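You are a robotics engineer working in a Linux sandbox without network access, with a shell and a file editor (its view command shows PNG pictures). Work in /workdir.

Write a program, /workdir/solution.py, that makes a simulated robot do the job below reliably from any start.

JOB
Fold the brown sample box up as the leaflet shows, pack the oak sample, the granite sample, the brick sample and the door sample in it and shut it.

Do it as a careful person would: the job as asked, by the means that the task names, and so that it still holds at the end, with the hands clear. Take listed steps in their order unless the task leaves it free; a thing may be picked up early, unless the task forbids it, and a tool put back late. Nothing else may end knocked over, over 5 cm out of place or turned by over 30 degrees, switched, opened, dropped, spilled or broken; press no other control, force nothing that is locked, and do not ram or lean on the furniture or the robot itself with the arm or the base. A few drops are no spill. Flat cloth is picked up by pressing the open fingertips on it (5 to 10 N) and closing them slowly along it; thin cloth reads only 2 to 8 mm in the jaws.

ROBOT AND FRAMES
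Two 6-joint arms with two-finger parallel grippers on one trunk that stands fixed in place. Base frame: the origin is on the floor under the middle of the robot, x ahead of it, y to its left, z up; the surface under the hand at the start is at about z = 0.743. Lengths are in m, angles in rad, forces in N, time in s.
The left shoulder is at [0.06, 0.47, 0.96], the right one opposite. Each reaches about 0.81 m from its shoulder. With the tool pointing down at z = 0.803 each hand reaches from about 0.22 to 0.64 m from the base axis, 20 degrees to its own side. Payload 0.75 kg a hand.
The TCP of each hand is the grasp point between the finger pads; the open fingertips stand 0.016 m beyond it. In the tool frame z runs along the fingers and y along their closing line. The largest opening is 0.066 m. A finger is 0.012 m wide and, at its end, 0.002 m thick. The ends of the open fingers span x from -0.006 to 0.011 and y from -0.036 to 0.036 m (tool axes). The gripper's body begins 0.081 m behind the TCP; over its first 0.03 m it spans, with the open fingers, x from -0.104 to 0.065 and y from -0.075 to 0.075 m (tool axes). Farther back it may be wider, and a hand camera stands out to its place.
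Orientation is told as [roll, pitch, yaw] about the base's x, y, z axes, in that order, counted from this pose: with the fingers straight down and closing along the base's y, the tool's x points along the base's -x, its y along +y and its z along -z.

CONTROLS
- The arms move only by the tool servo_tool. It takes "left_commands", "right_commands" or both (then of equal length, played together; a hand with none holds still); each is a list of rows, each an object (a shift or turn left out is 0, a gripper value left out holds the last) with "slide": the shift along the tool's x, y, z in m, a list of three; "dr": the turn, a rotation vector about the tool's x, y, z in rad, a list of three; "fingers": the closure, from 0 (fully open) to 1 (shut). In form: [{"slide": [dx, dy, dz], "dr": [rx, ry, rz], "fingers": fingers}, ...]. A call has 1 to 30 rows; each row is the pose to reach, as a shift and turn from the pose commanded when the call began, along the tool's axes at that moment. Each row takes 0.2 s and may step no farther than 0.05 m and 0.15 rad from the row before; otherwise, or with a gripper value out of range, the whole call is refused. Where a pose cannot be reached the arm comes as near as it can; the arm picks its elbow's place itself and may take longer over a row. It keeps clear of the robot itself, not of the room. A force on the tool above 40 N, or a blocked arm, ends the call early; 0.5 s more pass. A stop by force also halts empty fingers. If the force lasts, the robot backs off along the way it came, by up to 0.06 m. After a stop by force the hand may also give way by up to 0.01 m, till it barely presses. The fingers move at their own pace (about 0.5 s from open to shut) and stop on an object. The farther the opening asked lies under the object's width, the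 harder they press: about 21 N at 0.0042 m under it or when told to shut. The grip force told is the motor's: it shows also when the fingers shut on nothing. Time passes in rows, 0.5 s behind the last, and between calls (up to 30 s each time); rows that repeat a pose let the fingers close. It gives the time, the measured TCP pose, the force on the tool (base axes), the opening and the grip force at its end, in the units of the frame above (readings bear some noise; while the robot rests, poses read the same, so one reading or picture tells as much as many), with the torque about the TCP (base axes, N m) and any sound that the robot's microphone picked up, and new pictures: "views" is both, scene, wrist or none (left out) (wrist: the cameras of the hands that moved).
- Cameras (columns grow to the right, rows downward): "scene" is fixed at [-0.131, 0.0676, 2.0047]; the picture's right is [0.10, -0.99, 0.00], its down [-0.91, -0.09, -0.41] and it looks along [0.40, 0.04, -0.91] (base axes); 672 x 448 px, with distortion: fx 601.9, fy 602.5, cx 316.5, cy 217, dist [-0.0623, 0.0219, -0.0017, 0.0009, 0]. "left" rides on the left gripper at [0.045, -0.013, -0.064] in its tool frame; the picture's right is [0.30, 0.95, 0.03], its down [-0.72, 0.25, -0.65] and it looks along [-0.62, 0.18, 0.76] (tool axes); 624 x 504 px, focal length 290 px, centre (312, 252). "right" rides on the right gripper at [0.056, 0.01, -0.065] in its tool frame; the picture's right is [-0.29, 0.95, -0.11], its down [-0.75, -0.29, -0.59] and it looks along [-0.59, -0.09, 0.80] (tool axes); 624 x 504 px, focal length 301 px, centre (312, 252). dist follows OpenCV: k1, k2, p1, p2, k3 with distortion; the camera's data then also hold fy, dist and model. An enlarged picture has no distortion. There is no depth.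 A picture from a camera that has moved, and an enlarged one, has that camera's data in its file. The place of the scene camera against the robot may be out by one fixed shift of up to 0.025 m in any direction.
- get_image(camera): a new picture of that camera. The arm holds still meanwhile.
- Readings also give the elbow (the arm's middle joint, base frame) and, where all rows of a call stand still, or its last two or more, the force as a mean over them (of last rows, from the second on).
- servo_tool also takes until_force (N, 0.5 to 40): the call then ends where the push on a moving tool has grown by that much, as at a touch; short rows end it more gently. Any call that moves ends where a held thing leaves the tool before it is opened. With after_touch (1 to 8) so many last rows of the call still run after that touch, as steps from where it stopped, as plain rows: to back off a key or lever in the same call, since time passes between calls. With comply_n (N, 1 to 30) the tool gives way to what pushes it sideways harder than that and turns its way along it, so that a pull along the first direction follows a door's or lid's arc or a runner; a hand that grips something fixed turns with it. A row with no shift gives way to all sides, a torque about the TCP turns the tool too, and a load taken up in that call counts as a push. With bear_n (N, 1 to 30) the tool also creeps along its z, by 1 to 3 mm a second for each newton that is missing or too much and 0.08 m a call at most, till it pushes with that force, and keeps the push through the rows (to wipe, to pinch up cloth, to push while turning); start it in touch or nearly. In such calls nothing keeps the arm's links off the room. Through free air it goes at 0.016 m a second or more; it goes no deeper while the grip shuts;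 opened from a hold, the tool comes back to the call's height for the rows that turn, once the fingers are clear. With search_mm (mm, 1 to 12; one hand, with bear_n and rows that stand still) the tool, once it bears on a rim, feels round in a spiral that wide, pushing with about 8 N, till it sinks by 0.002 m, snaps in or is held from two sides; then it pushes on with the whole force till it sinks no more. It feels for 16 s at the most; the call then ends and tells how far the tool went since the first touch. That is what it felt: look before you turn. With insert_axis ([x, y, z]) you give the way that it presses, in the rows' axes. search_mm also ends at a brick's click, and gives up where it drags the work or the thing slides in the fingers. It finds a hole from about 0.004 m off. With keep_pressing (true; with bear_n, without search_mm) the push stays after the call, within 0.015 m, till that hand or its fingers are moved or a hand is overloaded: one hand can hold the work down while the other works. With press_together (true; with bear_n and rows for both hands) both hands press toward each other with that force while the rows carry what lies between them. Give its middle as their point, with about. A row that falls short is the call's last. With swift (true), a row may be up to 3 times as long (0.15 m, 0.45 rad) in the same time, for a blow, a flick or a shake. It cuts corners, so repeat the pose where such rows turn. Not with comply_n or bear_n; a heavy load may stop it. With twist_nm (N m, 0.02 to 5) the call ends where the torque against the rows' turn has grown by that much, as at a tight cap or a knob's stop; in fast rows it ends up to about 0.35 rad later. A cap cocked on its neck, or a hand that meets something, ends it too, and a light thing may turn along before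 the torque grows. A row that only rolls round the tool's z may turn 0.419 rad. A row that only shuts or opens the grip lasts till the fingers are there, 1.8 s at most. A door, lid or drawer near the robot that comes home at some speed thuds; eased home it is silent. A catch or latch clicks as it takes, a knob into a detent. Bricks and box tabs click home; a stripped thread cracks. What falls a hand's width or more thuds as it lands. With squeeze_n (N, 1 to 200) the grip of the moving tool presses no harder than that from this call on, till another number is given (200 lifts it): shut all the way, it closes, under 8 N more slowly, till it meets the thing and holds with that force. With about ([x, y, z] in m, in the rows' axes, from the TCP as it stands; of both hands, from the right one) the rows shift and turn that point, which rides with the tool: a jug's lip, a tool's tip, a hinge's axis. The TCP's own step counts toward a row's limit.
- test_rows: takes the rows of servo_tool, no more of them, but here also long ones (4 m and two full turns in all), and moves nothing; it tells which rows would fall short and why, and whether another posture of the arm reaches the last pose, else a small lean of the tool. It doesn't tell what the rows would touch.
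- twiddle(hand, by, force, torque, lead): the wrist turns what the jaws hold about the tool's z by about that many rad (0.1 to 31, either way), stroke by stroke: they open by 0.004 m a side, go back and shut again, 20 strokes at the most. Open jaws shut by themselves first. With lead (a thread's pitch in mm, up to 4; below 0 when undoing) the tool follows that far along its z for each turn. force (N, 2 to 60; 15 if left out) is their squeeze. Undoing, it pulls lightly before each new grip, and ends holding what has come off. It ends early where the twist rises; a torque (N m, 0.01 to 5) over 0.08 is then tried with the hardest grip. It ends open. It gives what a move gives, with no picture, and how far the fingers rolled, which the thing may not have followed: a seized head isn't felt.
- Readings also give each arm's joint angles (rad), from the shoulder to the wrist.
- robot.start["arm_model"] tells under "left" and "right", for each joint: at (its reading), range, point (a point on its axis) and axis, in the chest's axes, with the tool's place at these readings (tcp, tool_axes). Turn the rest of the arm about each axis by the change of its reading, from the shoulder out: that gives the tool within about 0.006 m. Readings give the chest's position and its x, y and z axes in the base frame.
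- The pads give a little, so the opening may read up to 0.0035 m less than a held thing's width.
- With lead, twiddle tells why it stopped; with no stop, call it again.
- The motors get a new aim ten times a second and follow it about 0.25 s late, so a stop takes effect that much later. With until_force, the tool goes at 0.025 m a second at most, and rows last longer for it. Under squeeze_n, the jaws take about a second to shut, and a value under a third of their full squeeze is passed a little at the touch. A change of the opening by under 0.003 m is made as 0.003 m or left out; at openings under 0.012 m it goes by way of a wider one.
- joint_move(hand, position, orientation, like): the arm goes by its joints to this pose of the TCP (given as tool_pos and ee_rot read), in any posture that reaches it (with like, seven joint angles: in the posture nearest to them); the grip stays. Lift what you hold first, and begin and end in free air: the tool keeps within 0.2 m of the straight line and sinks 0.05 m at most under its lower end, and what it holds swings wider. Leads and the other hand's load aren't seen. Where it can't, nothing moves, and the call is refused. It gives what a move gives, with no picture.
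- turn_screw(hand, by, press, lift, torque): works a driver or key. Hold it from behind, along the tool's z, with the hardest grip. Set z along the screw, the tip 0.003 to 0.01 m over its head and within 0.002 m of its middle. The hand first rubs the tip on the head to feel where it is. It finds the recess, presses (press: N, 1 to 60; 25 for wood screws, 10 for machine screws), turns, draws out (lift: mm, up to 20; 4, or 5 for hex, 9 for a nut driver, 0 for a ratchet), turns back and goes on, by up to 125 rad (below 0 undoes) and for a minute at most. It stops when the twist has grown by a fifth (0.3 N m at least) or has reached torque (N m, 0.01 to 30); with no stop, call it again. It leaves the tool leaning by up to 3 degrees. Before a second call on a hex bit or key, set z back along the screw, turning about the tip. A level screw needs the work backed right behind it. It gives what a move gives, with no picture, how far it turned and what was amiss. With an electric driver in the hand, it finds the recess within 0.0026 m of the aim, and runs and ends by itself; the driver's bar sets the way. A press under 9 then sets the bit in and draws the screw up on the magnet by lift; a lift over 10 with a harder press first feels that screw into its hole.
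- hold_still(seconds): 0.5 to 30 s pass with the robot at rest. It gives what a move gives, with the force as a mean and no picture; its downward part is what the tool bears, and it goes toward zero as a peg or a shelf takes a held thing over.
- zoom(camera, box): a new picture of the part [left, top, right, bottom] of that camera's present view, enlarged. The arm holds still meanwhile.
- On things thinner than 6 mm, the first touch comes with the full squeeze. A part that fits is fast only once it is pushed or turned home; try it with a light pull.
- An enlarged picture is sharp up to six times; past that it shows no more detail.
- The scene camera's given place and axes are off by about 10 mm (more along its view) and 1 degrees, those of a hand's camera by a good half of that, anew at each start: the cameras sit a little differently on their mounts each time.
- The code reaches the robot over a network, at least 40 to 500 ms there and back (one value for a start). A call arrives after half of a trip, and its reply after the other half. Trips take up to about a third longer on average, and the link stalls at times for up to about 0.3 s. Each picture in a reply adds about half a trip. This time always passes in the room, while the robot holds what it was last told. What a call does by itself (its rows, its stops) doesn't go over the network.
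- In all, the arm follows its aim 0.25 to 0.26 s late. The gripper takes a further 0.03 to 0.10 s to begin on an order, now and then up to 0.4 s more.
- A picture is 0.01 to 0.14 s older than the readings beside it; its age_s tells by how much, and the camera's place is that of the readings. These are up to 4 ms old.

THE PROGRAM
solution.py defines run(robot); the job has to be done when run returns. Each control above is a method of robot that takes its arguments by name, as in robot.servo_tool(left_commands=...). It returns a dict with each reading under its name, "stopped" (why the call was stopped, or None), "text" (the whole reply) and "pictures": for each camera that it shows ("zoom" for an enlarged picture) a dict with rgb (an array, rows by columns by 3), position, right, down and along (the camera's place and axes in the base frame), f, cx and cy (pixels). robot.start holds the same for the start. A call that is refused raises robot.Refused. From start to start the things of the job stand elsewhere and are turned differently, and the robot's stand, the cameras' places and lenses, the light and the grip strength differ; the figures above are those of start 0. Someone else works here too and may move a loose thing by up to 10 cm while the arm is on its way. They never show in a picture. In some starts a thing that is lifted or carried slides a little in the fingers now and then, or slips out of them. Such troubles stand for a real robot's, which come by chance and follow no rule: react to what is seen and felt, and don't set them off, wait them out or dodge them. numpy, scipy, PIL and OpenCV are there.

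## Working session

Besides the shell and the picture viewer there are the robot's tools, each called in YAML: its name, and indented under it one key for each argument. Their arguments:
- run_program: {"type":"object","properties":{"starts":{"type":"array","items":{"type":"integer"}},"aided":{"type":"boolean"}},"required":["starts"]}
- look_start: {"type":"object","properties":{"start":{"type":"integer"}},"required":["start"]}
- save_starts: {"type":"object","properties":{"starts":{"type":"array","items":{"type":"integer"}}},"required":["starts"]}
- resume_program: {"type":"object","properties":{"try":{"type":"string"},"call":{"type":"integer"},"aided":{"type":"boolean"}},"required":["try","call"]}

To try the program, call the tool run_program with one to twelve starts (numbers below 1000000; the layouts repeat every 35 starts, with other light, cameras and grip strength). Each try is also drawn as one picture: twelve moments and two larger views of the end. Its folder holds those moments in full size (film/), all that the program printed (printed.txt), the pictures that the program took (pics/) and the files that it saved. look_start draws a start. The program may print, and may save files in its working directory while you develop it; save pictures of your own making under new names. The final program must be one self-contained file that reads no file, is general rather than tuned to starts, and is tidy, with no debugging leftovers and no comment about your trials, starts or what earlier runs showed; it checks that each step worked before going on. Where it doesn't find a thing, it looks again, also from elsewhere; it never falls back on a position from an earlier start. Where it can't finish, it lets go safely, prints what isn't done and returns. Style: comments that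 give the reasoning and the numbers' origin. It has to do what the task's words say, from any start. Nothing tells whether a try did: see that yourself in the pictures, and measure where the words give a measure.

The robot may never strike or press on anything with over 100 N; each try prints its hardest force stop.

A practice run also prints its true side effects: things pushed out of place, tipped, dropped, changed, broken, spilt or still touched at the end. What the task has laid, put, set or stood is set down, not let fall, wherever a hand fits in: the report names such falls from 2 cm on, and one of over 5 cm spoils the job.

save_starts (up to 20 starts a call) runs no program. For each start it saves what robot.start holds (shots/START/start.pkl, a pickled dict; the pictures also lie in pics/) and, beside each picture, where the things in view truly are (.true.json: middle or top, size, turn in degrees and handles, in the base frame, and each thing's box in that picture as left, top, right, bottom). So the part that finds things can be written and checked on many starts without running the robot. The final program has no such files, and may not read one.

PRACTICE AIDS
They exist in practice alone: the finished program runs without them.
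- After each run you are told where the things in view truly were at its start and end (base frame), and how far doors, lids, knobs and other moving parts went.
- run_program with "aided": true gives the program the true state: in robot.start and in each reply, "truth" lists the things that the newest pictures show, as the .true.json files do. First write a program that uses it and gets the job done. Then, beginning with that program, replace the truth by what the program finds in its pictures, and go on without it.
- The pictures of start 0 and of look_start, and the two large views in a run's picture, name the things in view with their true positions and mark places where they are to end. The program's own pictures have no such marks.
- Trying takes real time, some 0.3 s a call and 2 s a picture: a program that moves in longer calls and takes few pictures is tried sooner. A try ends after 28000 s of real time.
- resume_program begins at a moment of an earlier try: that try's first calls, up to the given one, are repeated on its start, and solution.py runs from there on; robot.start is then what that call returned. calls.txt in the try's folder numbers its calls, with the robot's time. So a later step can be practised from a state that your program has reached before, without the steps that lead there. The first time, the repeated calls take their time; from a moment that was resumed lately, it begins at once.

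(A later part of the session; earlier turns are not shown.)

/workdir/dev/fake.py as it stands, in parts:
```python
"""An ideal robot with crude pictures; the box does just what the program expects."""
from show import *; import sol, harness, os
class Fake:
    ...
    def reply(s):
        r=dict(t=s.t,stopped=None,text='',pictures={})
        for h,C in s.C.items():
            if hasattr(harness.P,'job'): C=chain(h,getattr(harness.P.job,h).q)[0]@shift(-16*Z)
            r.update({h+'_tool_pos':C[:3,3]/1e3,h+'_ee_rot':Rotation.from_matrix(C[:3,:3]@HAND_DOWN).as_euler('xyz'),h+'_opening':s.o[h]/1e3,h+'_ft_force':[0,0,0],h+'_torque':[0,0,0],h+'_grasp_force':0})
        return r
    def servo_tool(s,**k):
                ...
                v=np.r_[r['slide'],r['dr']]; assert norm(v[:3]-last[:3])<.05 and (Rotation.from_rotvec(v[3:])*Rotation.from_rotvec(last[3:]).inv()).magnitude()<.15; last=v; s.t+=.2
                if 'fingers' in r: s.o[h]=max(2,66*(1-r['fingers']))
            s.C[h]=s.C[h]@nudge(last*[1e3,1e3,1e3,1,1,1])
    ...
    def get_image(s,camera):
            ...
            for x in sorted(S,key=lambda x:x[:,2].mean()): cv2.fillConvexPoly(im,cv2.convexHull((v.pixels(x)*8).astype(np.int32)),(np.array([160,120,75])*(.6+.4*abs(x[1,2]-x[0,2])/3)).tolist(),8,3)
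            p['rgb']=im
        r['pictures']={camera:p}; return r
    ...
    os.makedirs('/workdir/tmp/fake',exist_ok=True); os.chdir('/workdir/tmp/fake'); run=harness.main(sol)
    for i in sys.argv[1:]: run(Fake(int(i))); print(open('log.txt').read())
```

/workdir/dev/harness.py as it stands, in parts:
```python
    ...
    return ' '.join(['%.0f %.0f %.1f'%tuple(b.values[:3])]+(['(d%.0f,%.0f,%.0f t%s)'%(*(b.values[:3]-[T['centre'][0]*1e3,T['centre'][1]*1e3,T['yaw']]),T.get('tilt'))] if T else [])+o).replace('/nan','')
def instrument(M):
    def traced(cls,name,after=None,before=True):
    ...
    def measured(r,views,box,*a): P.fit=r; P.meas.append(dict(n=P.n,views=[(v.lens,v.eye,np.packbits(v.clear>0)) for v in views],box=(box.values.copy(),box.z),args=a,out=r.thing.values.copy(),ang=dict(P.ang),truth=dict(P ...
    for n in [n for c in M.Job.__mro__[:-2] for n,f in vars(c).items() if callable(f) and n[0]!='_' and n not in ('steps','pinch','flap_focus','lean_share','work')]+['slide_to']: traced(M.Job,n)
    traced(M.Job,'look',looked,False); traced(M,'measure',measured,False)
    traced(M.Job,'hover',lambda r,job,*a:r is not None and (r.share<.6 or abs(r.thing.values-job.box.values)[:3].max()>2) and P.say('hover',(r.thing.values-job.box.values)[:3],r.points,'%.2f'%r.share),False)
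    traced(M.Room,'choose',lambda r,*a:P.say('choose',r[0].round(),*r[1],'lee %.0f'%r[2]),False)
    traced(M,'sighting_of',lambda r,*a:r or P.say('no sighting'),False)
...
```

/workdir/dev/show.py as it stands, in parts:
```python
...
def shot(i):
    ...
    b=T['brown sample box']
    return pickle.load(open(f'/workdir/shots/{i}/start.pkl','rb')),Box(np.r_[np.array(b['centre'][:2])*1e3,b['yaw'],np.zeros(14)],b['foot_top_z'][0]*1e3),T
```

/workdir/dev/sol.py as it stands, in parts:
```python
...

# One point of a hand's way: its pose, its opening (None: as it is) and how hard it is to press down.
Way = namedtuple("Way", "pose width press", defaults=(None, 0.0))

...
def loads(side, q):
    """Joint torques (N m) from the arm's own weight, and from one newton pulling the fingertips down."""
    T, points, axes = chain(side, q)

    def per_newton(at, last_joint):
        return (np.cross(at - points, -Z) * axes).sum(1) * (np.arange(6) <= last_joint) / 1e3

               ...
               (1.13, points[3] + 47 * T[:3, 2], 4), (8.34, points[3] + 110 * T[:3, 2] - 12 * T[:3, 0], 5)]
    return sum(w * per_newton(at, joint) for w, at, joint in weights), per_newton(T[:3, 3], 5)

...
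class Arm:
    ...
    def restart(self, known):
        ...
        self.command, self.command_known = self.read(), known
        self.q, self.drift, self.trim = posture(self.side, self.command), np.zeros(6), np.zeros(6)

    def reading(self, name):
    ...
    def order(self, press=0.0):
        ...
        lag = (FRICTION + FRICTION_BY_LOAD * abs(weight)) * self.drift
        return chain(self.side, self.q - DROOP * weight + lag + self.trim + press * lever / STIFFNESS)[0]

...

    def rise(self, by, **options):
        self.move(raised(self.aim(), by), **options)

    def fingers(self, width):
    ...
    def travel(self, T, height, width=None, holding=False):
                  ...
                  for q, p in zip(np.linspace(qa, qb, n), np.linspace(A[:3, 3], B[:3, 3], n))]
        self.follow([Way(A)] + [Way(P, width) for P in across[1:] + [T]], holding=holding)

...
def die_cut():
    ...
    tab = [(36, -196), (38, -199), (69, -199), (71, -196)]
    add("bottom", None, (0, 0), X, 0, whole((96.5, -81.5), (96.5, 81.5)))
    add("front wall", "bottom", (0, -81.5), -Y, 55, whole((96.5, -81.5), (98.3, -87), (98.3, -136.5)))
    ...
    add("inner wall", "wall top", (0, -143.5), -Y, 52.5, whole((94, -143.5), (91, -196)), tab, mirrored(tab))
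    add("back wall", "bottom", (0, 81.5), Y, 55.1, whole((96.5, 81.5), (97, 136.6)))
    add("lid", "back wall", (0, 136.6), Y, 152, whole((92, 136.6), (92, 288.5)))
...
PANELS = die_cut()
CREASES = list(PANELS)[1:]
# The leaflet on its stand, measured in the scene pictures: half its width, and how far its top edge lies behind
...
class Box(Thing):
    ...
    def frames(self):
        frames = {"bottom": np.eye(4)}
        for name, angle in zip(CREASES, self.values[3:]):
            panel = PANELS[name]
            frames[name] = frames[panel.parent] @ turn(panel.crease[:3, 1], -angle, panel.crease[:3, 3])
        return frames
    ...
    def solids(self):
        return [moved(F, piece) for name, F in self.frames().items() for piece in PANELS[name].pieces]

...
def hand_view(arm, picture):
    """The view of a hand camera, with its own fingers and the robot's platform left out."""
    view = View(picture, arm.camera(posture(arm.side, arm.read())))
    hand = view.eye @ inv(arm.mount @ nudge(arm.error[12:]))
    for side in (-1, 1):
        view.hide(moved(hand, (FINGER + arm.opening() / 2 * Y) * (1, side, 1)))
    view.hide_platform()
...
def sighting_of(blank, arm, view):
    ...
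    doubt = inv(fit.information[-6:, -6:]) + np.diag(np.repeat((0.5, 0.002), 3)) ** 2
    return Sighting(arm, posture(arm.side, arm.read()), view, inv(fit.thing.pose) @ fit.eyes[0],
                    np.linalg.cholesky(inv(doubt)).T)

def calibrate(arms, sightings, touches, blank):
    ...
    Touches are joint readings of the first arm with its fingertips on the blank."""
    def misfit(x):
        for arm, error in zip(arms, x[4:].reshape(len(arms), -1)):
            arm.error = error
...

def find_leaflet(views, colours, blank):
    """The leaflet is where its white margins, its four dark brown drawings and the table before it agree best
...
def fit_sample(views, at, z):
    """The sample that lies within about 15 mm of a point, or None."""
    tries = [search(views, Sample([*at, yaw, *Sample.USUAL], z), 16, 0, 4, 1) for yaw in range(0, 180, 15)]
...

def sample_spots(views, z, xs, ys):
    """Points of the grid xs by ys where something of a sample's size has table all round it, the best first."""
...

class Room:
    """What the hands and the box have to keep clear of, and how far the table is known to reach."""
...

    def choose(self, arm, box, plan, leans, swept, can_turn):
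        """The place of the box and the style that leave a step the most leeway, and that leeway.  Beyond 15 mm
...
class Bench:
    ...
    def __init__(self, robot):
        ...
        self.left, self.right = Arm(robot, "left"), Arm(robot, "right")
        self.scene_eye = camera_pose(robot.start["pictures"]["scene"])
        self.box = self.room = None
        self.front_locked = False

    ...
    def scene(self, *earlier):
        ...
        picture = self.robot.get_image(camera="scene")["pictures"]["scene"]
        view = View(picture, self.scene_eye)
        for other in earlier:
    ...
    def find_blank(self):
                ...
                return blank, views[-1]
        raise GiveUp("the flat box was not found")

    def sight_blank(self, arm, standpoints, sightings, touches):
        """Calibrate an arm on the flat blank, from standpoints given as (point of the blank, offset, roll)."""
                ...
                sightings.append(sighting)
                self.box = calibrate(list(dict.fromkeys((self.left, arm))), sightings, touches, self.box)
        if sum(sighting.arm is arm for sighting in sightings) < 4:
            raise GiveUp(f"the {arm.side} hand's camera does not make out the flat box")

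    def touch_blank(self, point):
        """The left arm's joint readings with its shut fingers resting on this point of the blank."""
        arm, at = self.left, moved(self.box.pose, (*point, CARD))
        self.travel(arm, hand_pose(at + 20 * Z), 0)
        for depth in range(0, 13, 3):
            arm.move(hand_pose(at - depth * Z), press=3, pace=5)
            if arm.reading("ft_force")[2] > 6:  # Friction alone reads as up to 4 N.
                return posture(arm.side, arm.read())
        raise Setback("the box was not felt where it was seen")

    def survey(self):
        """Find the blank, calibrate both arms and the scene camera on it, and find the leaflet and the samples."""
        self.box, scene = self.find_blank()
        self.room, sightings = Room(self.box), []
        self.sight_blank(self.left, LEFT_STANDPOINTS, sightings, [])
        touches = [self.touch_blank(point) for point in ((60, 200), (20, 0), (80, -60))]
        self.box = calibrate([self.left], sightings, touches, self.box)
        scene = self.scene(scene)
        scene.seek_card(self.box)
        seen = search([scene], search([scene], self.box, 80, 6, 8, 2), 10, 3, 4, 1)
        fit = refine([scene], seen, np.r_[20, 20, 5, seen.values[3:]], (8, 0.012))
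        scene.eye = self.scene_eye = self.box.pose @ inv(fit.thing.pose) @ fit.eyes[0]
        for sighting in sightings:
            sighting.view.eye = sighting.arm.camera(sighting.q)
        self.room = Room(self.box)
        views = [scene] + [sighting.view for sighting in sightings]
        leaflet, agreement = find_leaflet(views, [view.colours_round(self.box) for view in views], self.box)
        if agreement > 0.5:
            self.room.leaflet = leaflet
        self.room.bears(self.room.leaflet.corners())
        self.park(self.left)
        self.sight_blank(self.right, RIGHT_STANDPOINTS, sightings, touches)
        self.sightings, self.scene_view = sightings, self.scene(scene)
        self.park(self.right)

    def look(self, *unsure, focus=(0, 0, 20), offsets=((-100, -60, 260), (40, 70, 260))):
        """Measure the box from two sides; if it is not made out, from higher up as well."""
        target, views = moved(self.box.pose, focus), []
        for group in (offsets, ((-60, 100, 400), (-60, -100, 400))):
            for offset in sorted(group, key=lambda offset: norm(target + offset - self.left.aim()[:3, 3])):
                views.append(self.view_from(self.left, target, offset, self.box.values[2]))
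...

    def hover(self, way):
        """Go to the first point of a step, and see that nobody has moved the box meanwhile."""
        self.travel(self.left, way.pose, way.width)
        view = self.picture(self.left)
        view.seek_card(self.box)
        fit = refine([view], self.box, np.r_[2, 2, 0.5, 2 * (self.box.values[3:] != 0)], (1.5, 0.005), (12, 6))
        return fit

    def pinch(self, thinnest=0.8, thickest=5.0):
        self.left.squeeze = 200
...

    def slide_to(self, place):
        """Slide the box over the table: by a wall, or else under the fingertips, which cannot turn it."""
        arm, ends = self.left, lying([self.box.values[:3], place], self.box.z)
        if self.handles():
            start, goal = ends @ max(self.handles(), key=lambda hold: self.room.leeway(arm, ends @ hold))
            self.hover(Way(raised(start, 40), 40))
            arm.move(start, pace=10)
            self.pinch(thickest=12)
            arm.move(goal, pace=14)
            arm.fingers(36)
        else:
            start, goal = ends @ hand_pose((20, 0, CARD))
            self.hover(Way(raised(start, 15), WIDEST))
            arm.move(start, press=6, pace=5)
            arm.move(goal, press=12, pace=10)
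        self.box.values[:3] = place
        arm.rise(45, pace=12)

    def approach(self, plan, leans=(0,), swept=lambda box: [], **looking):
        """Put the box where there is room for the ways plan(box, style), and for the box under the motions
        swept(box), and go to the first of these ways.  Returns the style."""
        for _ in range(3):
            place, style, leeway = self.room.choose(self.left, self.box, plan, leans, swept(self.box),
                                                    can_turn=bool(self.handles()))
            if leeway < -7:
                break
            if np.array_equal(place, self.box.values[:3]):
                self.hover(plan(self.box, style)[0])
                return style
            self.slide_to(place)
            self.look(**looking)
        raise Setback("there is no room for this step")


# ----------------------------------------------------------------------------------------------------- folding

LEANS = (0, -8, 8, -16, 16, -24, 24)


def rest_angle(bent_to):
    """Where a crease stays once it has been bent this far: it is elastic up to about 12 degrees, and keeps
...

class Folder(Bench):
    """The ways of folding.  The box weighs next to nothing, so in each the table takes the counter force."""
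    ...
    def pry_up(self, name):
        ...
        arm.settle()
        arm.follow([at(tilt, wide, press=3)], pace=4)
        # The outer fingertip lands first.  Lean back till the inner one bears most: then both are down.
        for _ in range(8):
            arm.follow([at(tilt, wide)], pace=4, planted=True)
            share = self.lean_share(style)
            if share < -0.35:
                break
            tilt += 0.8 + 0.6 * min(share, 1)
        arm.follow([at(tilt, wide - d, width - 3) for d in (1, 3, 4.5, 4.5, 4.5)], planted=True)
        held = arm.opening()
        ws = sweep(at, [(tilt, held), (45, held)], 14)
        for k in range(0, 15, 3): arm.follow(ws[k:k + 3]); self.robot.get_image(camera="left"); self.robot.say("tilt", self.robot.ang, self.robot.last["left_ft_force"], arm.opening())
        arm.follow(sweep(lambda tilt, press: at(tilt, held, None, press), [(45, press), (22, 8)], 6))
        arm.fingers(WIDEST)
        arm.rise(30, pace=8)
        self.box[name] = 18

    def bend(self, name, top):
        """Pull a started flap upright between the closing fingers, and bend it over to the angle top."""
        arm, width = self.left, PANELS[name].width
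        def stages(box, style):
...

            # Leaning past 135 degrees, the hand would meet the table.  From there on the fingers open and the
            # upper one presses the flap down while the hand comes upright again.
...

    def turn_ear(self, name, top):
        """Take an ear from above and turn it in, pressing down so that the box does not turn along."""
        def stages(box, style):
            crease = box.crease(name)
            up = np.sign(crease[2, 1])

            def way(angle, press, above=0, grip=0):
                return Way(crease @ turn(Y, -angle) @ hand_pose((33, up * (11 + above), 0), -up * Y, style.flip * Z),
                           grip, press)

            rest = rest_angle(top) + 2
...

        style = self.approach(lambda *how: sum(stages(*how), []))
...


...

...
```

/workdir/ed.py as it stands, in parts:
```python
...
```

```bash
cd /workdir && cat > tmp/e.py <<'E'
from ed import *
# ---- arm
sub(2,'''# One point of a hand's way: its pose, its opening (None: as it is) and how hard it is to press down.
Way = namedtuple("Way", "pose width press", defaults=(None, 0.0))''','''# One point of a hand's way: its pose, its opening (None: as it is), how hard it is to press down and, if it has
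# lifted a large part of the box there, the box's corners.
Way = namedtuple("Way", "pose width press box", defaults=(None, 0.0, None))''')
sub(2,'''    """Joint torques (N m) from the arm's own weight, and from one newton pulling the fingertips down."""''','''    """Joint torques (N m) from the arm's own weight, and from one newton along x, y and z at the fingertips."""''')
sub(2,"return (np.cross(at - points, -Z) * axes).sum(1) * (np.arange(6) <= last_joint) / 1e3","return np.cross(axes, at - points) * (np.arange(6) <= last_joint)[:, None] / 1e3")
sub(2,"return sum(w * per_newton(at, joint) for w, at, joint in weights), per_newton(T[:3, 3], 5)","return sum(w * per_newton(at, joint) @ -Z for w, at, joint in weights), per_newton(T[:3, 3], 5)")
sub(2,'''        self.q, self.drift, self.trim = posture(self.side, self.command), np.zeros(6), np.zeros(6)
''','''        self.q = posture(self.side, self.command)
        # Which way each joint last went, and what the readings have shown to be wanting in angle and in force.
        self.drift, self.trim, self.surplus = np.zeros(6), np.zeros(6), np.zeros(3)
''')
sub(2,'''        return chain(self.side, self.q - DROOP * weight + lag + self.trim + press * lever / STIFFNESS)[0]''','''        give = lever @ (self.surplus * min(press / 10, 1) - press * Z) / STIFFNESS
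        return chain(self.side, self.q - DROOP * weight + lag + self.trim + give)[0]''')
sub(2,'''    def rise(self, by, **options):
        self.move(raised(self.aim(), by), **options)
''','''    def bear(self, ways, least, most, per_call=2, **options):
        """Follow the ways in short calls, and keep the pressing force within bounds.  Left alone it is up to
        10 N off; sideways, up to 5 N of the reading is the joints' friction."""
        for k in range(0, len(ways), per_call):
            self.follow(ways[k:k + per_call], **options)
            force = self.reading("ft_force")
            excess = force - np.clip(force, (-5, -5, least), (5, 5, most))
            self.surplus = np.clip(self.surplus + (0.5, 0.5, 0.8) * excess, -14, 14)

    def rise(self, by, **options):
        self.move(raised(self.aim(), by), **options)

    def let_go(self, width, back):
        """Open the fingers and draw them back along themselves."""
        self.follow([Way(self.aim(), width)] * 3 + [Way(self.aim() @ shift(-back * Z))], pace=12)
''')
sub(2,'''        self.follow([Way(A)] + [Way(P, width) for P in across[1:] + [T]], holding=holding)''','''        self.surplus = np.zeros(3)
        # After a fast move the arm needs two more rows to catch up.
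        self.follow([Way(A)] + [Way(P, width) for P in across[1:] + [T] * 3], holding=holding)''')
# ---- things
sub(3,'''    add("bottom", None, (0, 0), X, 0, whole((96.5, -81.5), (96.5, 81.5)))''','''    # The box lies on its bottom or on its back wall and lid, so both hinge on the crease between them.
    add("bottom", None, (0, 81.5), -Y, 163, whole((96.5, -81.5), (96.5, 81.5)))''')
sub(3,'add("back wall", "bottom",','add("back wall", None,')
sub(3,"CREASES = list(PANELS)[1:]","CREASES = list(PANELS)")
sub(3,'''        frames = {"bottom": np.eye(4)}
        for name, angle in zip(CREASES, self.values[3:]):
            panel = PANELS[name]
''','''        frames = {None: np.eye(4)}
        for (name, panel), angle in zip(PANELS.items(), self.values[3:]):
''')
sub(3,"for name, F in self.frames().items() for piece in","for name, F in self.frames().items() if name for piece in")
# ---- finding
sub(5,'''    view = View(picture, arm.camera(posture(arm.side, arm.read())))
    hand = view.eye @ inv(arm.mount @ nudge(arm.error[12:]))
    for side in (-1, 1):
        view.hide(moved(hand, ''','''    q = posture(arm.side, camera_pose(picture) @ inv(arm.mount))
    view = View(picture, arm.camera(q))
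    for side in (-1, 1):
        view.hide(moved(arm.true(q), ''')
sub(5,'''    return Sighting(arm, posture(arm.side, arm.read()), view, inv(fit.thing.pose) @ fit.eyes[0],
                    np.linalg.cholesky(inv(doubt)).T)''','''    q = posture(arm.side, camera_pose(view.lens) @ inv(arm.mount))
    return Sighting(arm, q, view, inv(fit.thing.pose) @ fit.eyes[0], np.linalg.cholesky(inv(doubt)).T)''')
sub(5,'''    misfit(x)
    return Box(''','''    if abs(misfit(x)).max() > 15:  # Sightings of a blank that lies still agree to some 5 times their doubt.
        raise Setback("the box was moved during the calibration")
    return Box(''')
sub(5,'''def find_leaflet(''','''def in_place(view, box):
    """The share of the box's outline in sight that is within 7 mm of where it should be."""
    view.seek_card(box)
    outline = Outline(view, box, 4)
    inside, outside = (view.value(view.evidence, moved(box.pose, outline.points(box) + d * outline.outward))
                       for d in (-7, 7))
    return (np.sum((inside > 0) & (outside < 0)) + 5) / (np.count_nonzero(inside * outside) + 5)


def find_leaflet(''')
# ---- room
cut(6,"    def choose(",None,'''    def choose(self, arm, box, plan, leans, can_turn):
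        """The place of the box and the style that leave a step the most leeway, and that leeway.  Beyond 15 mm
        more is no better; then it counts not to lean the hand and not to move the box, or not far."""
        def rim(corners):
            return moved(local, np.linspace(corners[:-2:2], corners[2::2], 3, endpoint=False).reshape(-1, 3))

        def some(ways):
            return [ways[k] for k in sorted(set(np.linspace(0, len(ways) - 1, 13).round().astype(int)))]

        here, local, shape = box.values[:3], inv(box.pose), box.corners()
        lifted = {k: rim(way.box) for k, way in enumerate(some(plan(box, Style(0, 1)))) if way.box is not None}
        yaws = range(-48, 49, 8) if can_turn else here[2:]
        places = np.r_[[here], grid(range(290, 531, 15), range(100, 521, 20), yaws)]
        room = np.minimum.reduce([self.standing(places, points) for points in [rim(shape), *lifted.values()]])
        for share in (0.25, 0.5, 0.75):  # The way there may be as tight as the present place.
            passing = self.standing(here + share * (places - here), rim(shape))
            room -= 100 * (passing < min(passing[0], 0) - 1)
        keep = (room > -8) | (np.arange(len(room)) == 0)
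        places, room, options = places[keep], room[keep], []
        effort = np.r_[0, 9 + 0.02 * norm((places - here)[1:] * (1, 1, 5), axis=1)]
        for style in map(Style._make, product(leans, (1, -1))):
            ways, boxes = some(plan(box, style)), lying(places, self.z)
            poses = boxes[:, None] @ local @ np.array([way.pose for way in ways])
            pressing = moved(poses[:, [way.press > 0 for way in ways]], HAND_OUTLINE[:2])
            leeway = np.minimum.reduce(
                [room, self.leeway(arm, poses), self.footing(pressing).min((-1, -2), initial=99)]
                + [forearm_gap(arm, poses[:, k], moved(boxes, points)) for k, points in lifted.items()])
            worth = np.minimum(3 * leeway, np.minimum(leeway, 15)) - 0.35 * abs(style.lean) - effort
            options.append((worth.max(), places[worth.argmax()], style, leeway[worth.argmax()]))
        return max(options, key=lambda option: option[0])[1:]
''')
sub(6,'''class Room:''','''def forearm_gap(arm, poses, points):
    """For each hand pose, how far its set of points is from the forearm, which is some 70 mm thick."""
    q = posture(arm.side, poses)
    elbow = SHOULDER[arm.side] + Rotation.from_euler("ZY", q[:, :2]).apply(UPPER_ARM)
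    along = unit(poses[:, :3, 3] - HAND * poses[:, :3, 2] - elbow)[:, None]
    points = points - elbow[:, None]
    return norm(points - along * np.clip((points * along).sum(-1, keepdims=True), 0, FOREARM), axis=-1).min(-1) - 35


class Room:''')
# ---- bench
sub(7,'''            raise GiveUp(f"the {arm.side} hand's camera does not make out the flat box")''','''            raise Setback(f"the {arm.side} hand's camera does not make out the flat box")''')
sub(7,'''        raise GiveUp("the flat box was not found")''','''        raise Setback("the flat box was not found")''')
cut(7,"    def touch_blank(","    def look(",'''    def touch_blank(self, point):
        """The left arm's joint readings with its shut fingers resting on the blank, near this point of it."""
        arm, points = self.left, grid(range(-70, 71, 20), range(-60, 261, 20), [CARD])
        poses = np.array([hand_pose(at) for at in moved(self.box.pose, points)])
        tight = np.maximum(20 - self.room.leeway(arm, poses[:, None]), 0)
        T = poses[(norm(points[:, :2] - point, axis=1) + 20 * tight).argmin()]
        if not self.hover(Way(raised(T, 50), 0)):
            raise Setback("the box was moved during the calibration")
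        arm.move(raised(T, 10), pace=12)
        for depth in range(0, 13, 3):
            arm.move(raised(T, -depth), press=3, pace=5)
            if arm.reading("ft_force")[2] > 6:  # Friction alone reads as up to 4 N.
                return posture(arm.side, arm.read())
        raise Setback("the box was not felt where it was seen")

    def survey(self):
        """Find the blank, calibrate both arms and the scene camera on it, and find the leaflet."""
        self.box, scene = self.find_blank()
        self.room, sightings = Room(self.box), []
        self.left.error, self.right.error = np.zeros((2, len(Arm.ERROR_SIZE)))
        self.sight_blank(self.left, LEFT_STANDPOINTS, sightings)
        scene = self.scene(scene)
        self.park(self.left)
        self.sight_blank(self.right, RIGHT_STANDPOINTS, sightings)
        self.park(self.right)
        scene.seek_card(self.box)
        seen = search([scene], search([scene], self.box, 80, 6, 8, 2), 10, 3, 4, 1)
        fit = refine([scene], seen, np.r_[20, 20, 5, seen.values[3:]], (8, 0.012))
        scene.eye = self.box.pose @ inv(fit.thing.pose) @ fit.eyes[0]
        for sighting in sightings:
            sighting.view.eye = sighting.arm.camera(sighting.q)
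        views = [sighting.view for sighting in sightings] + [scene]
        colours = [view.colours_round(self.box) for view in views]
        for arm in (self.left, self.right):
            self.table_colour[arm.side] = np.median([c[1] for c, s in zip(colours, sightings) if s.arm is arm], 0)
        self.room = Room(self.box)
        leaflet, agreement = find_leaflet(views, colours, self.box)
        if agreement > 0.5:
            self.room.leaflet = leaflet
            self.room.bears(leaflet.corners())
        touches = [self.touch_blank(point) for point in ((60, -40), (0, 40), (40, 220))]
        self.box = calibrate([self.left, self.right], sightings, touches, self.box)
        self.room.z = self.box.z

''')
sub(7,"def sight_blank(self, arm, standpoints, sightings, touches):","def sight_blank(self, arm, standpoints, sightings):")
sub(7,"sightings, touches, self.box)\n        if sum(","sightings, [], self.box)\n        if sum(")
sub(7,'''        self.scene_eye = camera_pose(robot.start["pictures"]["scene"])
        self.box = self.room = None
        self.front_locked = False''','''        self.box = self.room = None
        self.table_colour, self.front_locked = {}, False''')
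sub(7,"view = View(picture, self.scene_eye)","view = View(picture, camera_pose(picture))")
cut(7,"    def hover(","    def pinch(",'''    def hover(self, way):
        """Go to the first point of a step, and tell whether the box is still where it was."""
        self.travel(self.left, way.pose, way.width)
        return in_place(self.picture(self.left), self.box) > 0.5

''')
cut(7,"    def slide_to(",None,'''    def slide_to(self, place):
        """Slide the box over the table: by a wall, or else under the fingertips, which cannot turn it."""
        arm, ends = self.left, lying([self.box.values[:3], place], self.box.z)
        if self.handles():
            start, goal = ends @ max(self.handles(), key=lambda hold: self.room.leeway(arm, ends @ hold))
            if not self.hover(Way(start @ shift(-40 * Z), 46)) and self.was_moved():
                return
            arm.move(start, pace=10)
            self.pinch(thickest=12)
            arm.follow([Way(goal)] * 2, pace=14)
        else:
            # The card creeps some 10 mm behind the fingertips.
            start, goal = ends @ hand_pose((20, 0, CARD))
            if not self.hover(Way(raised(start, 40), WIDEST)) and self.was_moved():
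                return
            arm.move(start, press=6, pace=6)
            arm.move(shift(8 * unit(goal[:3, 3] - start[:3, 3])) @ goal, press=12, pace=10)
        self.box.values[:3] = place
        arm.let_go(max(arm.opening(), 36), 45)

    def was_moved(self):
        before = self.box.values[:3].copy()
        self.look()
        return norm((self.box.values[:3] - before) * (1, 1, 3)) > 6

    def make_room(self, plan, leans=(0,), **looking):
        """Put the box where there is room for the ways plan(box, style).  Returns the style."""
        for slides_left in (3, 2, 1, 0):
            place, style, leeway = self.room.choose(self.left, self.box, plan, leans, bool(self.handles()))
            if leeway < -7:
                break
            if norm((place - self.box.values[:3]) * (1, 1, 3)) <= max(0, leeway - 4 * slides_left) / 2:
                return style
            if slides_left:
                self.slide_to(place)
                self.look(**looking)
        raise Setback("there is no room for this step")

    def approach(self, plan, leans=(0,), **looking):
        """Make room for a step and go to its first point.  Returns the style."""
        style = self.make_room(plan, leans, **looking)
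        if not self.hover(plan(self.box, style)[0]):
            if self.was_moved():
                raise Setback("the box has been moved")
            self.hover(plan(self.box, style)[0])
        return style
''')
# ---- folding
cut(8,"        arm.follow([at(tilt, wide, press=3)], pace=4)","    def bend(",'''        arm.follow([at(tilt, wide, press=3)], pace=4)
        # The outer fingertip lands first.  Lean back till the inner one bears most: then both are down.  It must
        # bear 25 N, or its friction (0.6) cannot hold the squeeze.
        for _ in range(10):
            arm.bear([at(tilt, wide)], 26, 28, pace=4, planted=True)
            share = self.lean_share(style)
            if share > -0.35:
                tilt += 0.8 + 0.6 * min(share, 1)
            elif arm.reading("ft_force")[2] > 23:
                break
        arm.bear([at(tilt, wide - d, width - 3) for d in (1, 3, 4.5, 4.5, 4.5)], 26, 28, per_call=5, planted=True)
        held = arm.opening()
        arm.bear(sweep(at, [(tilt + 1.5, held), (tilt + 12, held), (44, held)], 6), 25, 27, per_call=1)
        arm.follow(sweep(lambda tilt, press: at(tilt, held, None, press), [(44, press - 6), (22, 6)], 6))
        arm.fingers(WIDEST)
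        arm.rise(30, pace=8)
        self.box[name] = 18

''')
cut(8,"            # Leaning past 135 degrees","    def turn_ear(",'''            # Leaning past 135 degrees, the hand would meet the table.  From there on a soft grip lets the flap
            # turn on between the fingers; past 152 the upper one alone presses it down, with the hand upright.
            firm, rest = (min(top, 141), min(top, 135), CARD, 0, 4), rest_angle(top) + 5
            soft = [firm] + [(min(top, 152), 135, CARD + depth * sin(min(top, 152) - 138), 0, 12)] * int(top > 141)
            if top > 152:
                soft += [(min(top, 156), 115, 20, 20, 9), (top, 92, 24, 24, 8), (top, 92, 24, 24, 8),
                         (140, 100, 24, 24, 5), (120, 110, 20, 20, 2), (98, 98, 20, 20, 0)]
            else:
                soft += [soft[-1], firm, (rest, rest, CARD, 0, 0)]
            spare = 12 if start < 60 else 28
            return ([Way(raised(wedge(start, spare).pose, 25), wedge(start, spare).width)],
                    sweep(wedge, [(start, spare), (start, -3)], 3) + sweep(wedge, [(start, -3), (90, -3)], 20),
                    sweep(over, [(90, 90, CARD, 0, 0), firm], 10), sweep(over, soft, 6))

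        style = self.approach(joined(stages), LEANS, **self.flap_focus(name))
        _, upright, firm, soft = stages(self.box, style)
        arm.squeeze = 200
        arm.settle()
        arm.follow(upright, pace=6)
        self.pinch()
        self.box[name] = rest_angle(top)
        arm.follow(firm)
        arm.squeeze = 10 if top > 141 else 200
        arm.follow(soft)
        arm.let_go(34, 35)

''')
cut(8,"    def turn_ear(",None,'''    def turn_ear(self, name, top):
        """Take an ear from above and turn it in, pressing down so that the box does not turn along."""
        def stages(box, style):
            crease, start, rest = box.crease(name), box[name], rest_angle(top) + 2
            up = np.sign(crease[2, 1])

            def way(angle, press, above=0, grip=0):
                return Way(crease @ turn(Y, -angle) @ hand_pose((33, up * (11 + above), 0), -up * Y, style.flip * Z),
                           grip, press)

            return ([way(start, 0, 30, 28), way(start, 0, 0, 28)],
                    sweep(way, [(start, 0), (start, 20)], 3) + sweep(way, [(start, 20), (top, 20)], 27)
                    + [way(top, 20)] * 4, sweep(way, [(top, 20), (rest, 10), (rest, 0)], 5))

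        arm, style = self.left, self.approach(joined(stages))
        down, round_, back = stages(self.box, style)
        arm.follow(down, pace=8)
        arm.settle(2)
        self.pinch()
        self.box[name] = rest_angle(top)
        arm.bear(round_, 18, 23, per_call=4)
        arm.follow(back)
        arm.let_go(30, 35)

    def tip_forward(self):
        """Crease the front wall by tipping the box over on it.  The grip on the near side is only a pivot: the
        hand drags it forward over the crease and presses down beyond it."""
        def stages(box, style):
            crease, side, corners = box.crease("front wall"), box.crease("near side"), box.corners()
            along = (inv(crease) @ side)[1, 3]

            def way(tilt, direction, drag, press):
                motion = crease @ shift(drag * X) @ turn(Y, tilt)
                back = crease[:3, :3] @ (cos(direction), 0, sin(direction))
                return Way(hand_pose(moved(motion, (-16, along, 41)) - 13 * back, -back, style.flip * crease[:3, 1]),
                           0, press, moved(motion @ inv(crease), corners))

            ways = sweep(way, [(0, 108, 0, 0), (20, 73, 15, 3), (45, 53, 30, 16), (70, 46, 35, 16), (92, 46, 35, 8),
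                               (92, 46, 35, 8), (50, 88, 35, 0), (0, 138, 35, 0)])
            hold = turn(side[:3, 1], 90 - box["near side"], side[:3, 3]) @ ways[0].pose
            return [Way(raised(hold, 40), 28), Way(hold)], ways

        arm, style = self.left, self.approach(joined(stages))
        down, over = stages(self.box, style)
        arm.follow(down, pace=8)
        arm.settle()
        self.pinch()
        self.box.values[:2] = moved(self.box.pose, -35 * Y)[:2]
        self.box["front wall"] = rest_angle(90)
        arm.bear(over, -99, 26, per_call=8)
        arm.fingers(28)
        arm.rise(60, pace=12)

    def roll_front(self):
        """Stand the front wall against the ears, roll the inner wall over them and click its tabs home."""
        def stages(box, style):
            crease, wall = box.crease("front wall"), box["front wall"]
            inner = wall + box["wall top"] + box["inner wall"]

            def way(finger, wall, inner, reach, direction, opening, drag, press):
                # One fingertip (1: the outer, -1: the inner) lies on the inner wall, this reach from its crease.
                tip = polar(55, wall) + polar(7, min(inner, 170)) + polar(reach, inner, CARD / 2) - (drag, 0)
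                return Way(across(crease, style, tip, direction, finger * opening / 2),
                           opening * (opening > CARD), press)

            def pinching(height, direction, opening, grip, press):
                return Way(across(crease, style, (-9.5, height), direction, opening / 2), grip, press)

            held = (wall, inner, 14, inner, CARD, 0, 0)
            curled, level = (92, 148, 14, 148, CARD, -10, 6), (92, 198, 14, 78, 20, 6, 22)
            return ([way(1, wall, inner, reach, inner, CARD, 0, 0)._replace(width=30) for reach in (70, 14)],
                    # Curl it over in the grip; then the outer finger presses it down while the inner slips out.
                    sweep(partial(way, 1), [held, (92, max(inner, 100), 14, max(inner, 100), CARD, -20, 1), curled,
                                            (92, 168, 14, 140, 32, 0, 12), (92, 185, 14, 110, 54, 5, 18),
                                            (92, 198, 14, 78, 54, 5, 22), level], 10),
                    # The inner finger takes over, the outer one steps behind the wall, and both close.
                    sweep(partial(way, -1), [(92, 180, 34, 78, 20, 6, 22), (92, 193, 34, 115, 20, 6, 5),
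                                             (92, 193, 34, 110, 66, 8, 5), (92, 210, 34, 90, 66, 8, 6),
                                             (92, 215, 34, 90, 40, 8, 6), (92, 228, 35, 90, 32, 8, 5)], 10)
                    + sweep(pinching, [(31, 90, 32, 32, 5), (14, 98, 26, 26, 2), (13, 98, 20, 0, 2),
                                       (13, 90, 10, 0, 6)], 6),
                    # Leaning in, the inner fingertip pushes the wall's foot over the slots.
                    sweep(pinching, [(13, 90, 10, 0, 6), (13, 98, 10, 0, 6), (5, 98, 10, 0, 6), (5, 99, 10, 0, 6),
                                     (13, 90, 10, 0, 2)], 4))

        arm, style = self.left, self.approach(joined(stages), LEANS)
        reach, curl, close, seat = stages(self.box, style)
        arm.follow(reach, pace=8)
        arm.settle()
        self.pinch()
        arm.heard = ""
        arm.bear(curl + close, -99, 28, per_call=10)
        self.box = self.box.folded({"front wall": 90, "wall top": 90, "inner wall": 90})
        for _ in range(4):
            if arm.heard.count("click") < 2 and arm.opening() < 14:
                arm.bear(seat, -99, 26, per_call=4)
        self.front_locked = "click" in arm.heard
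        arm.let_go(44, 70)

    def swing_tray(self, *angles):
        """Take the tray by its front wall and swing it about the back wall's crease through these angles."""
        def stages(box, style):
            def way(angle, press):
                tilted = box.folded({"bottom": angle})
                return Way(across(tilted.crease("front wall"), style, (-3.5, 25), 90), 0, press, tilted.corners())

            ways = sweep(way, [(angle, 3 * (angle > 60)) for angle in (box["bottom"], *angles)], 12)
            return [Way(ways[0].pose @ shift(-50 * Z), 50), Way(ways[0].pose)], ways

        arm, style = self.left, self.approach(joined(stages), LEANS)
        down, swing = stages(self.box, style)
        arm.follow(down, pace=8)
        self.pinch(6, 12)
        arm.follow(swing)
        self.box["bottom"] = angles[-1]
        arm.let_go(44, 60)

    def close_lid(self):
        """Swing the lid over with the fingers astride the tuck's fold, squeeze the tuck under so that it passes
        inside the front wall, and press the lid home."""
        def stages(box, style):
            crease, wall = box.crease("back wall"), box["back wall"] - 3

            def way(wall, lid, direction, opening, depth, press):
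                # The outer fingertip lies on the lid, at this depth behind the fold.
                tip = polar(55.1, wall) + polar(153.5, lid, CARD / 2) - polar(depth, max(direction, lid))
                return Way(across(crease, style, tip, direction, opening / 2), opening, press,
                           box.folded({"back wall": wall, "lid": lid - wall}).corners())

            def squeezed(lid, tuck):
                return 88, lid, lid + tuck / 2 - 90, 64 * cos(tuck / 2), 32, 2

            keys = [(70, 70, 105, 66, 20, 0), (96, 96, 125, 66, 20, 1), (96, 120, 125, 66, 20, 2),
                    (91, 138, 110, 66, 16, 0), (91, 150, 86, 66, 16, 2), (89, 150, 88, 58, 32, 2),
                    squeezed(152, 85), squeezed(154, 108), squeezed(165, 108),
                    (88, 167, 115, 44, 32, 4), (88, 174, 100, 55, 32, 5), (90, 181, 100, 60, 32, 12)]
            lid = wall + box["lid"]
            first = (wall, lid, np.interp(lid, (32, 70, 96, 120, 150), (75, 105, 125, 125, 86)), 66, 20, 0)
            ways = sweep(way, [first] + [key for key in keys if key[1] > min(lid, 149)], 10)
            return [Way(ways[0].pose @ shift(-75 * Z), WIDEST), ways[0]], ways

        arm, style = self.left, self.approach(joined(stages), LEANS)
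        reach, swing = stages(self.box, style)
        arm.squeeze = 200
        arm.follow(reach, pace=10)
        arm.bear(swing, -99, 22, per_call=10)
        self.box = self.box.folded({"back wall": 89, "lid": 92, "tuck": 88})
        arm.rise(60, pace=8)
''')
sub(8,'''class Folder(Bench):''','''def joined(stages):
    return lambda box, style: sum(stages(box, style), [])


class Folder(Bench):''')
E
./py tmp/e.py
cat > src/p9_job.py <<'E'
# ----------------------------------------------------------------------------------------------------- packing

SAMPLES = 4
# Holds on a sample, in its frame: across its width, upright or leaning along it to reach farther.  The pads'
# middle lies 3 mm along the hand's x, and 7 mm above the table the fingertips clear it at any lean.
HOLDS = [(abs(lean), hand_pose((4 * sin(lean), 0, 7), (sin(lean), 0, -cos(lean)), flip * Y) @ shift(-3 * X))
         for lean in (0, -20, 20, -35, 35, -45, 45) for flip in (1, -1)]
UPRIGHT = [hold for lean, hold in HOLDS if lean == 0]


class Packer(Bench):
    """Finding the samples, bringing them within the left hand's reach and laying them in the tray."""

    packed = 0

    def samples_in(self, views, xs, ys):
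        """The samples that the views show on the table, within the grid xs by ys."""
        found = []
        for at, _ in sample_spots(views, self.box.z, xs, ys):
            fit = fit_sample(views, at, self.box.z)
            if is_sample(fit) and all(norm(fit.thing.values[:2] - other.values[:2]) > 35 for other in found):
                found.append(fit.thing)
        return found

    def for_samples(self, arm, view):
        for thing in (self.box, self.room.leaflet):
            for solid in thing.solids():
                view.hide(moved(thing.pose, (solid[:, None] + grid((-4, 4), (-4, 4), [0])).reshape(-1, 3)))
        view.seek_samples(self.table_colour[arm.side])
        return view

    def find_samples(self):
        """Look over the table, from more and more places, till all samples that are not yet packed are found."""
        views = []
        for arm, standpoints in (
                (self.right, [((420, -160), 20), ((460, 0), 110), ((340, -40), -30)]),
                (self.right, [((580, -150), 60), ((280, -240), 80), ((450, -300), -20)]),
                (self.left, [((330, 130), -30), ((520, 150), -90), ((400, 350), 30)])):
            self.park(self.left if arm is self.right else self.right)
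            for at, roll in standpoints:
                offset = 340 * Z - 70 * np.r_[unit(at - SHOULDER[arm.side][:2]), 0]
                views.append(self.for_samples(arm, self.view_from(arm, np.r_[at, self.box.z], offset, roll)))
            self.room.samples = self.samples_in(views, range(180, 760, 8), range(-380, 420, 8))
            if len(self.room.samples) >= SAMPLES - self.packed:
                break
        self.park(arm)
        del self.room.samples[SAMPLES - self.packed:]
        for sample in self.room.samples:
            self.room.bears(sample.corners())


class Job(Folder, Packer):
    """The steps of the job.  Each looks at what it has done, and may be begun anew after a setback."""

    def fold_flap(self, name, low, aim):
        top = bend_for(aim)
        for _ in range(8):
            if self.box[name] >= low:
                return
            if self.box[name] < 12:
                self.pry_up(name)
                self.look(name, **self.flap_focus(name))
            else:
                self.bend(name, top)
                self.look(name, **self.flap_focus(name))
                top = min(top + min(aim - self.box[name], 6) / 0.63, 176)
        raise Setback(f"the {name} does not stay folded")

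    def fold_ear(self, name, low=77, aim=84):
        top = bend_for(aim) + 5
        for _ in range(4):
            if self.box[name] >= low:
                return
            self.turn_ear(name, top)
            self.look(name)
            top = min(top + min(aim - self.box[name], 6) / 0.63, 162)
        raise Setback(f"the {name} does not stay folded")

    def raise_front(self):
        if self.box["front wall"] < 30:
            self.tip_forward()
            self.look("front wall")
        if self.box["front wall"] < 30:
            raise Setback("the front wall has not come up")

    def lock_front(self):
        if not self.front_locked:
            self.roll_front()
            self.look("front wall")
        if not self.front_locked:
            raise Setback("the inner wall's tabs have not clicked home")

    def crease_back(self):
        if self.box["bottom"] < 20:
            self.swing_tray(94, 94, 38)
            self.look("bottom", focus=(0, 80, 40))
        if self.box["bottom"] < 20:
            raise Setback("the back wall has not been creased")

    def set_tray_down(self):
        if self.box["bottom"] > 10:
            self.swing_tray(0)
            self.box["back wall"] = 35
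            self.look("back wall", focus=(0, 80, 40))
        if self.box["back wall"] < 15:
            raise Setback("the tray does not stand on the table")

    def shut(self):
        self.close_lid()
        self.look("lid")

    def steps(self):
        sides = ("far", "near")
        return ([self.survey, self.find_samples]
                + [partial(self.fold_flap, f"{side} side", 83, 87) for side in sides]
                + [partial(self.fold_ear, f"{side} front ear") for side in sides]
                + [self.raise_front, self.lock_front]
                + [partial(self.fold_ear, f"{side} back ear") for side in sides]
                + [self.crease_back]
                + [partial(self.fold_flap, f"{side} wing", 93, 98) for side in sides]
                + [partial(self.fold_flap, "tuck", 56, 63), self.set_tray_down, self.shut])
E
cat > tmp/e.py <<'E'
from ed import *
sub(8,'''def joined(''','''def bend_for(rest):
    return 11 + rest / 0.63


def joined(''')
sub(5,'''def sample_spots(''','''def is_sample(fit):
    """The samples' sizes differ by up to a fifth from the usual ones."""
    return fit.points >= 16 and fit.share > 0.5 and abs(fit.thing.values[3:5] / Sample.USUAL[:2] - 1).max() < 0.22


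def sample_spots(''')
sub(5,'''"""The sample that lies within about 15 mm of a point, or None."""''','''"""Fit a sample that lies within about 15 mm of a point."""''')
H='/workdir/dev/harness.py'
sub(H,"SHORT={","SHORT={'bottom':'b',")
cut(H,"    traced(M.Job,'hover'","    traced(M.Room","""    traced(M,'in_place',lambda r,*a:r<.8 and P.say('in_place %.2f'%r),False)
    traced(M,'fit_sample',lambda r,*a:P.say('sample',r.thing.values,r.points,'%.2f'%r.share,M.is_sample(r),nearest(r.thing)),False)
    traced(M.Arm,'bear',lambda r,*a:None,False)
""")
sub(H,"'lean_share','work')]+['slide_to']","'lean_share','work','park','travel','picture','scene','view_from','look','hover','handles','make_room','approach','for_samples','samples_in','sight_blank','touch_blank','find_blank','attempt')]")
sub(H,"M.Job.__mro__[:-2]","M.Job.__mro__[:-1]")
sub(H,"def instrument(M):","""def nearest(s):
    o=[(np.linalg.norm(np.array(o['centre'][:2])*1e3-s.values[:2]),n,o) for n,o in P.truth.items() if n.endswith('sample') and 'goal' not in n]
    if not o: return ''
    d,n,o=min(o,key=lambda x:x[0]); return '%s d%s %.0f size%s'%(n[:5],(s.values[:2]-np.array(o['centre'][:2])*1e3).round(),(s.values[2]-o['yaw']+90)%180-90,np.array(o.get('size',0))*1e3) if d<40 else '-'
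def instrument(M):""")
F='/workdir/dev/fake.py'
sub(F,"h+'_ft_force':[0,0,0],h+'_torque':[0,0,0]","h+'_ft_force':[0,0,7*(C[2,3]-16<s.B.z+3.5)],h+'_torque':[0,0,0]")
sub(F,"r=dict(t=s.t,stopped=None,text='',","r=dict(t=s.t,stopped=None,text='heard: click',")
sub(F,"s.o[h]=max(2,","s.o[h]=max(8 if 'swing_tray' in str(traceback.extract_stack()) else 2,")
sub(F,"import sol, harness, os","import sol, harness, os, traceback")
sub(F,"            p['rgb']=im","""            for x in samples_of(s.T,s.B.z): cv2.fillConvexPoly(im,cv2.convexHull((v.pixels(x.corners())*8).astype(np.int32)),(60,160,70),8,3)
            p['rgb']=im""")
sub(F,"    for i in sys.argv[1:]: run(Fake(int(i)))","    for i in sys.argv[1:]: run(Fake(int(i)))")
S='/workdir/dev/show.py'
sub(S,"np.zeros(14)","np.zeros(15)")
open(S,'a').write('''def samples_of(T,z): return [Sample([*np.array(o['centre'][:2])*1e3,o['yaw'],*np.array(o['size'])*1e3],z) for n,o in T.items() if n.endswith('sample') and 'goal' not in n]
''')
E
./py tmp/e.py; time ./py dev/fake.py 11 | cut -c1-150
```

```text
0 0s  survey 
1 0s   ! heard: click
2 1s   ! heard: click
3 1s   ! heard: click
4 5s   ! heard: click
5 6s   ! heard: click
6 6s   ! heard: click
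7 10s   ! heard: click
8 10s   ! heard: click
9 14s   ! heard: click
10 14s   ! heard: click
11 19s   ! heard: click
12 19s   ! heard: click
12 19s   no sighting
13 25s   ! heard: click
14 25s   ! heard: click
14 25s   no sighting
15 30s   ! heard: click
16 30s   ! heard: click
16 30s   no sighting
17 36s   ! heard: click
18 36s   ! heard: click
18 36s   no sighting
19 41s   ! heard: click
20 41s   ! heard: click
20 41s   no sighting
21 46s   ! heard: click
22 46s   ! heard: click
22 46s   no sighting
23 50s   ! heard: click
24 50s   ! heard: click
24 50s   no sighting
25 55s   ! heard: click
26 55s   ! heard: click
26 55s   no sighting
27 61s   ! heard: click
28 61s   ! heard: click
28 61s   no sighting
29 65s   ! heard: click
30 65s   ! heard: click
30 65s   no sighting
31 70s   ! heard: click
32 70s   ! heard: click
32 70s   no sighting
32 70s   SETBACK in survey the left hand's camera does not make out the flat box
32 70s  FAILED [('run', 92), ('survey', 1010), ('sight_blank', 988)] Setback("the left hand's camera does not make out the flat box")
32 70s  real 3s cpu 4s

real	0m3.917s
user	0m3.676s
sys	0m0.398s
```

```bash
cd /workdir && cat > tmp/e.py <<'E'
from ed import *
F='/workdir/dev/fake.py'
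sub(F,"            p['rgb']=im","            p.update(rgb=im,position=v.eye[:3,3]/1e3,right=v.eye[:3,0],down=v.eye[:3,1],along=v.eye[:3,2])")
sub(F,"text='heard: click'","text='heard: click'*('roll_front' in str(traceback.extract_stack()) and s.o['left']>60)")
E
./py tmp/e.py; time ./py dev/fake.py 11 | cut -c1-150
```

```text
0 0s  survey 
49 122s   leaflet [493.    4.   15.3] 1.5
61 143s  find_samples 
69 167s   sample [ 385.7 -138.8  128.    64.8   42.    20.3] 114 1.00 True 
69 167s   sample [ 424.4 -228.5  151.1   62.8   43.8   21.1] 114 1.00 True 
69 167s   sample [ 522.1 -228.1   68.1   68.6   46.6   20.9] 107 1.00 True 
69 167s   sample [ 528.5 -212.2   68.1   68.    46.6   20.8] 51 0.52 True 
77 188s   sample [ 424.6 -228.7  151.1   62.6   43.8   21.4] 222 1.00 True 
77 188s   sample [ 385.7 -139.   128.    64.7   41.8   20.8] 223 1.00 True 
77 188s   sample [ 522.9 -228.7   68.1   68.8   47.4   19.6] 207 1.00 True 
77 188s   sample [ 527.6 -216.6   68.    69.2   47.2   20. ] 94 0.52 True 
84 207s   sample [ 424.7 -228.5  151.1   62.6   43.8   21.7] 284 1.00 True 
84 207s   sample [ 385.8 -138.9  128.1   64.7   41.8   20.9] 251 1.00 True 
84 207s   sample [ 523.2 -228.5   68.1   68.8   47.7   19.3] 265 1.00 True 
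84 207s   sample [ 524.6 -223.9   68.    66.7   47.3   20. ] 153 0.64 True 
85 210s  fold_flap far side 83 87
85 210s   pry_up far side
85 210s    choose [407. 134.   0.] 0 1 lee -101
85 210s    SETBACK in pry_up there is no room for this step
85 210s  FAILED [('run', 92), ('fold_flap', 1434), ('pry_up', 1157), ('approach', 1103), ('make_room', 1099)] Setback('there is no room for this step'
85 210s  real 15s cpu 19s

real	0m15.477s
user	0m18.130s
sys	0m0.543s
```

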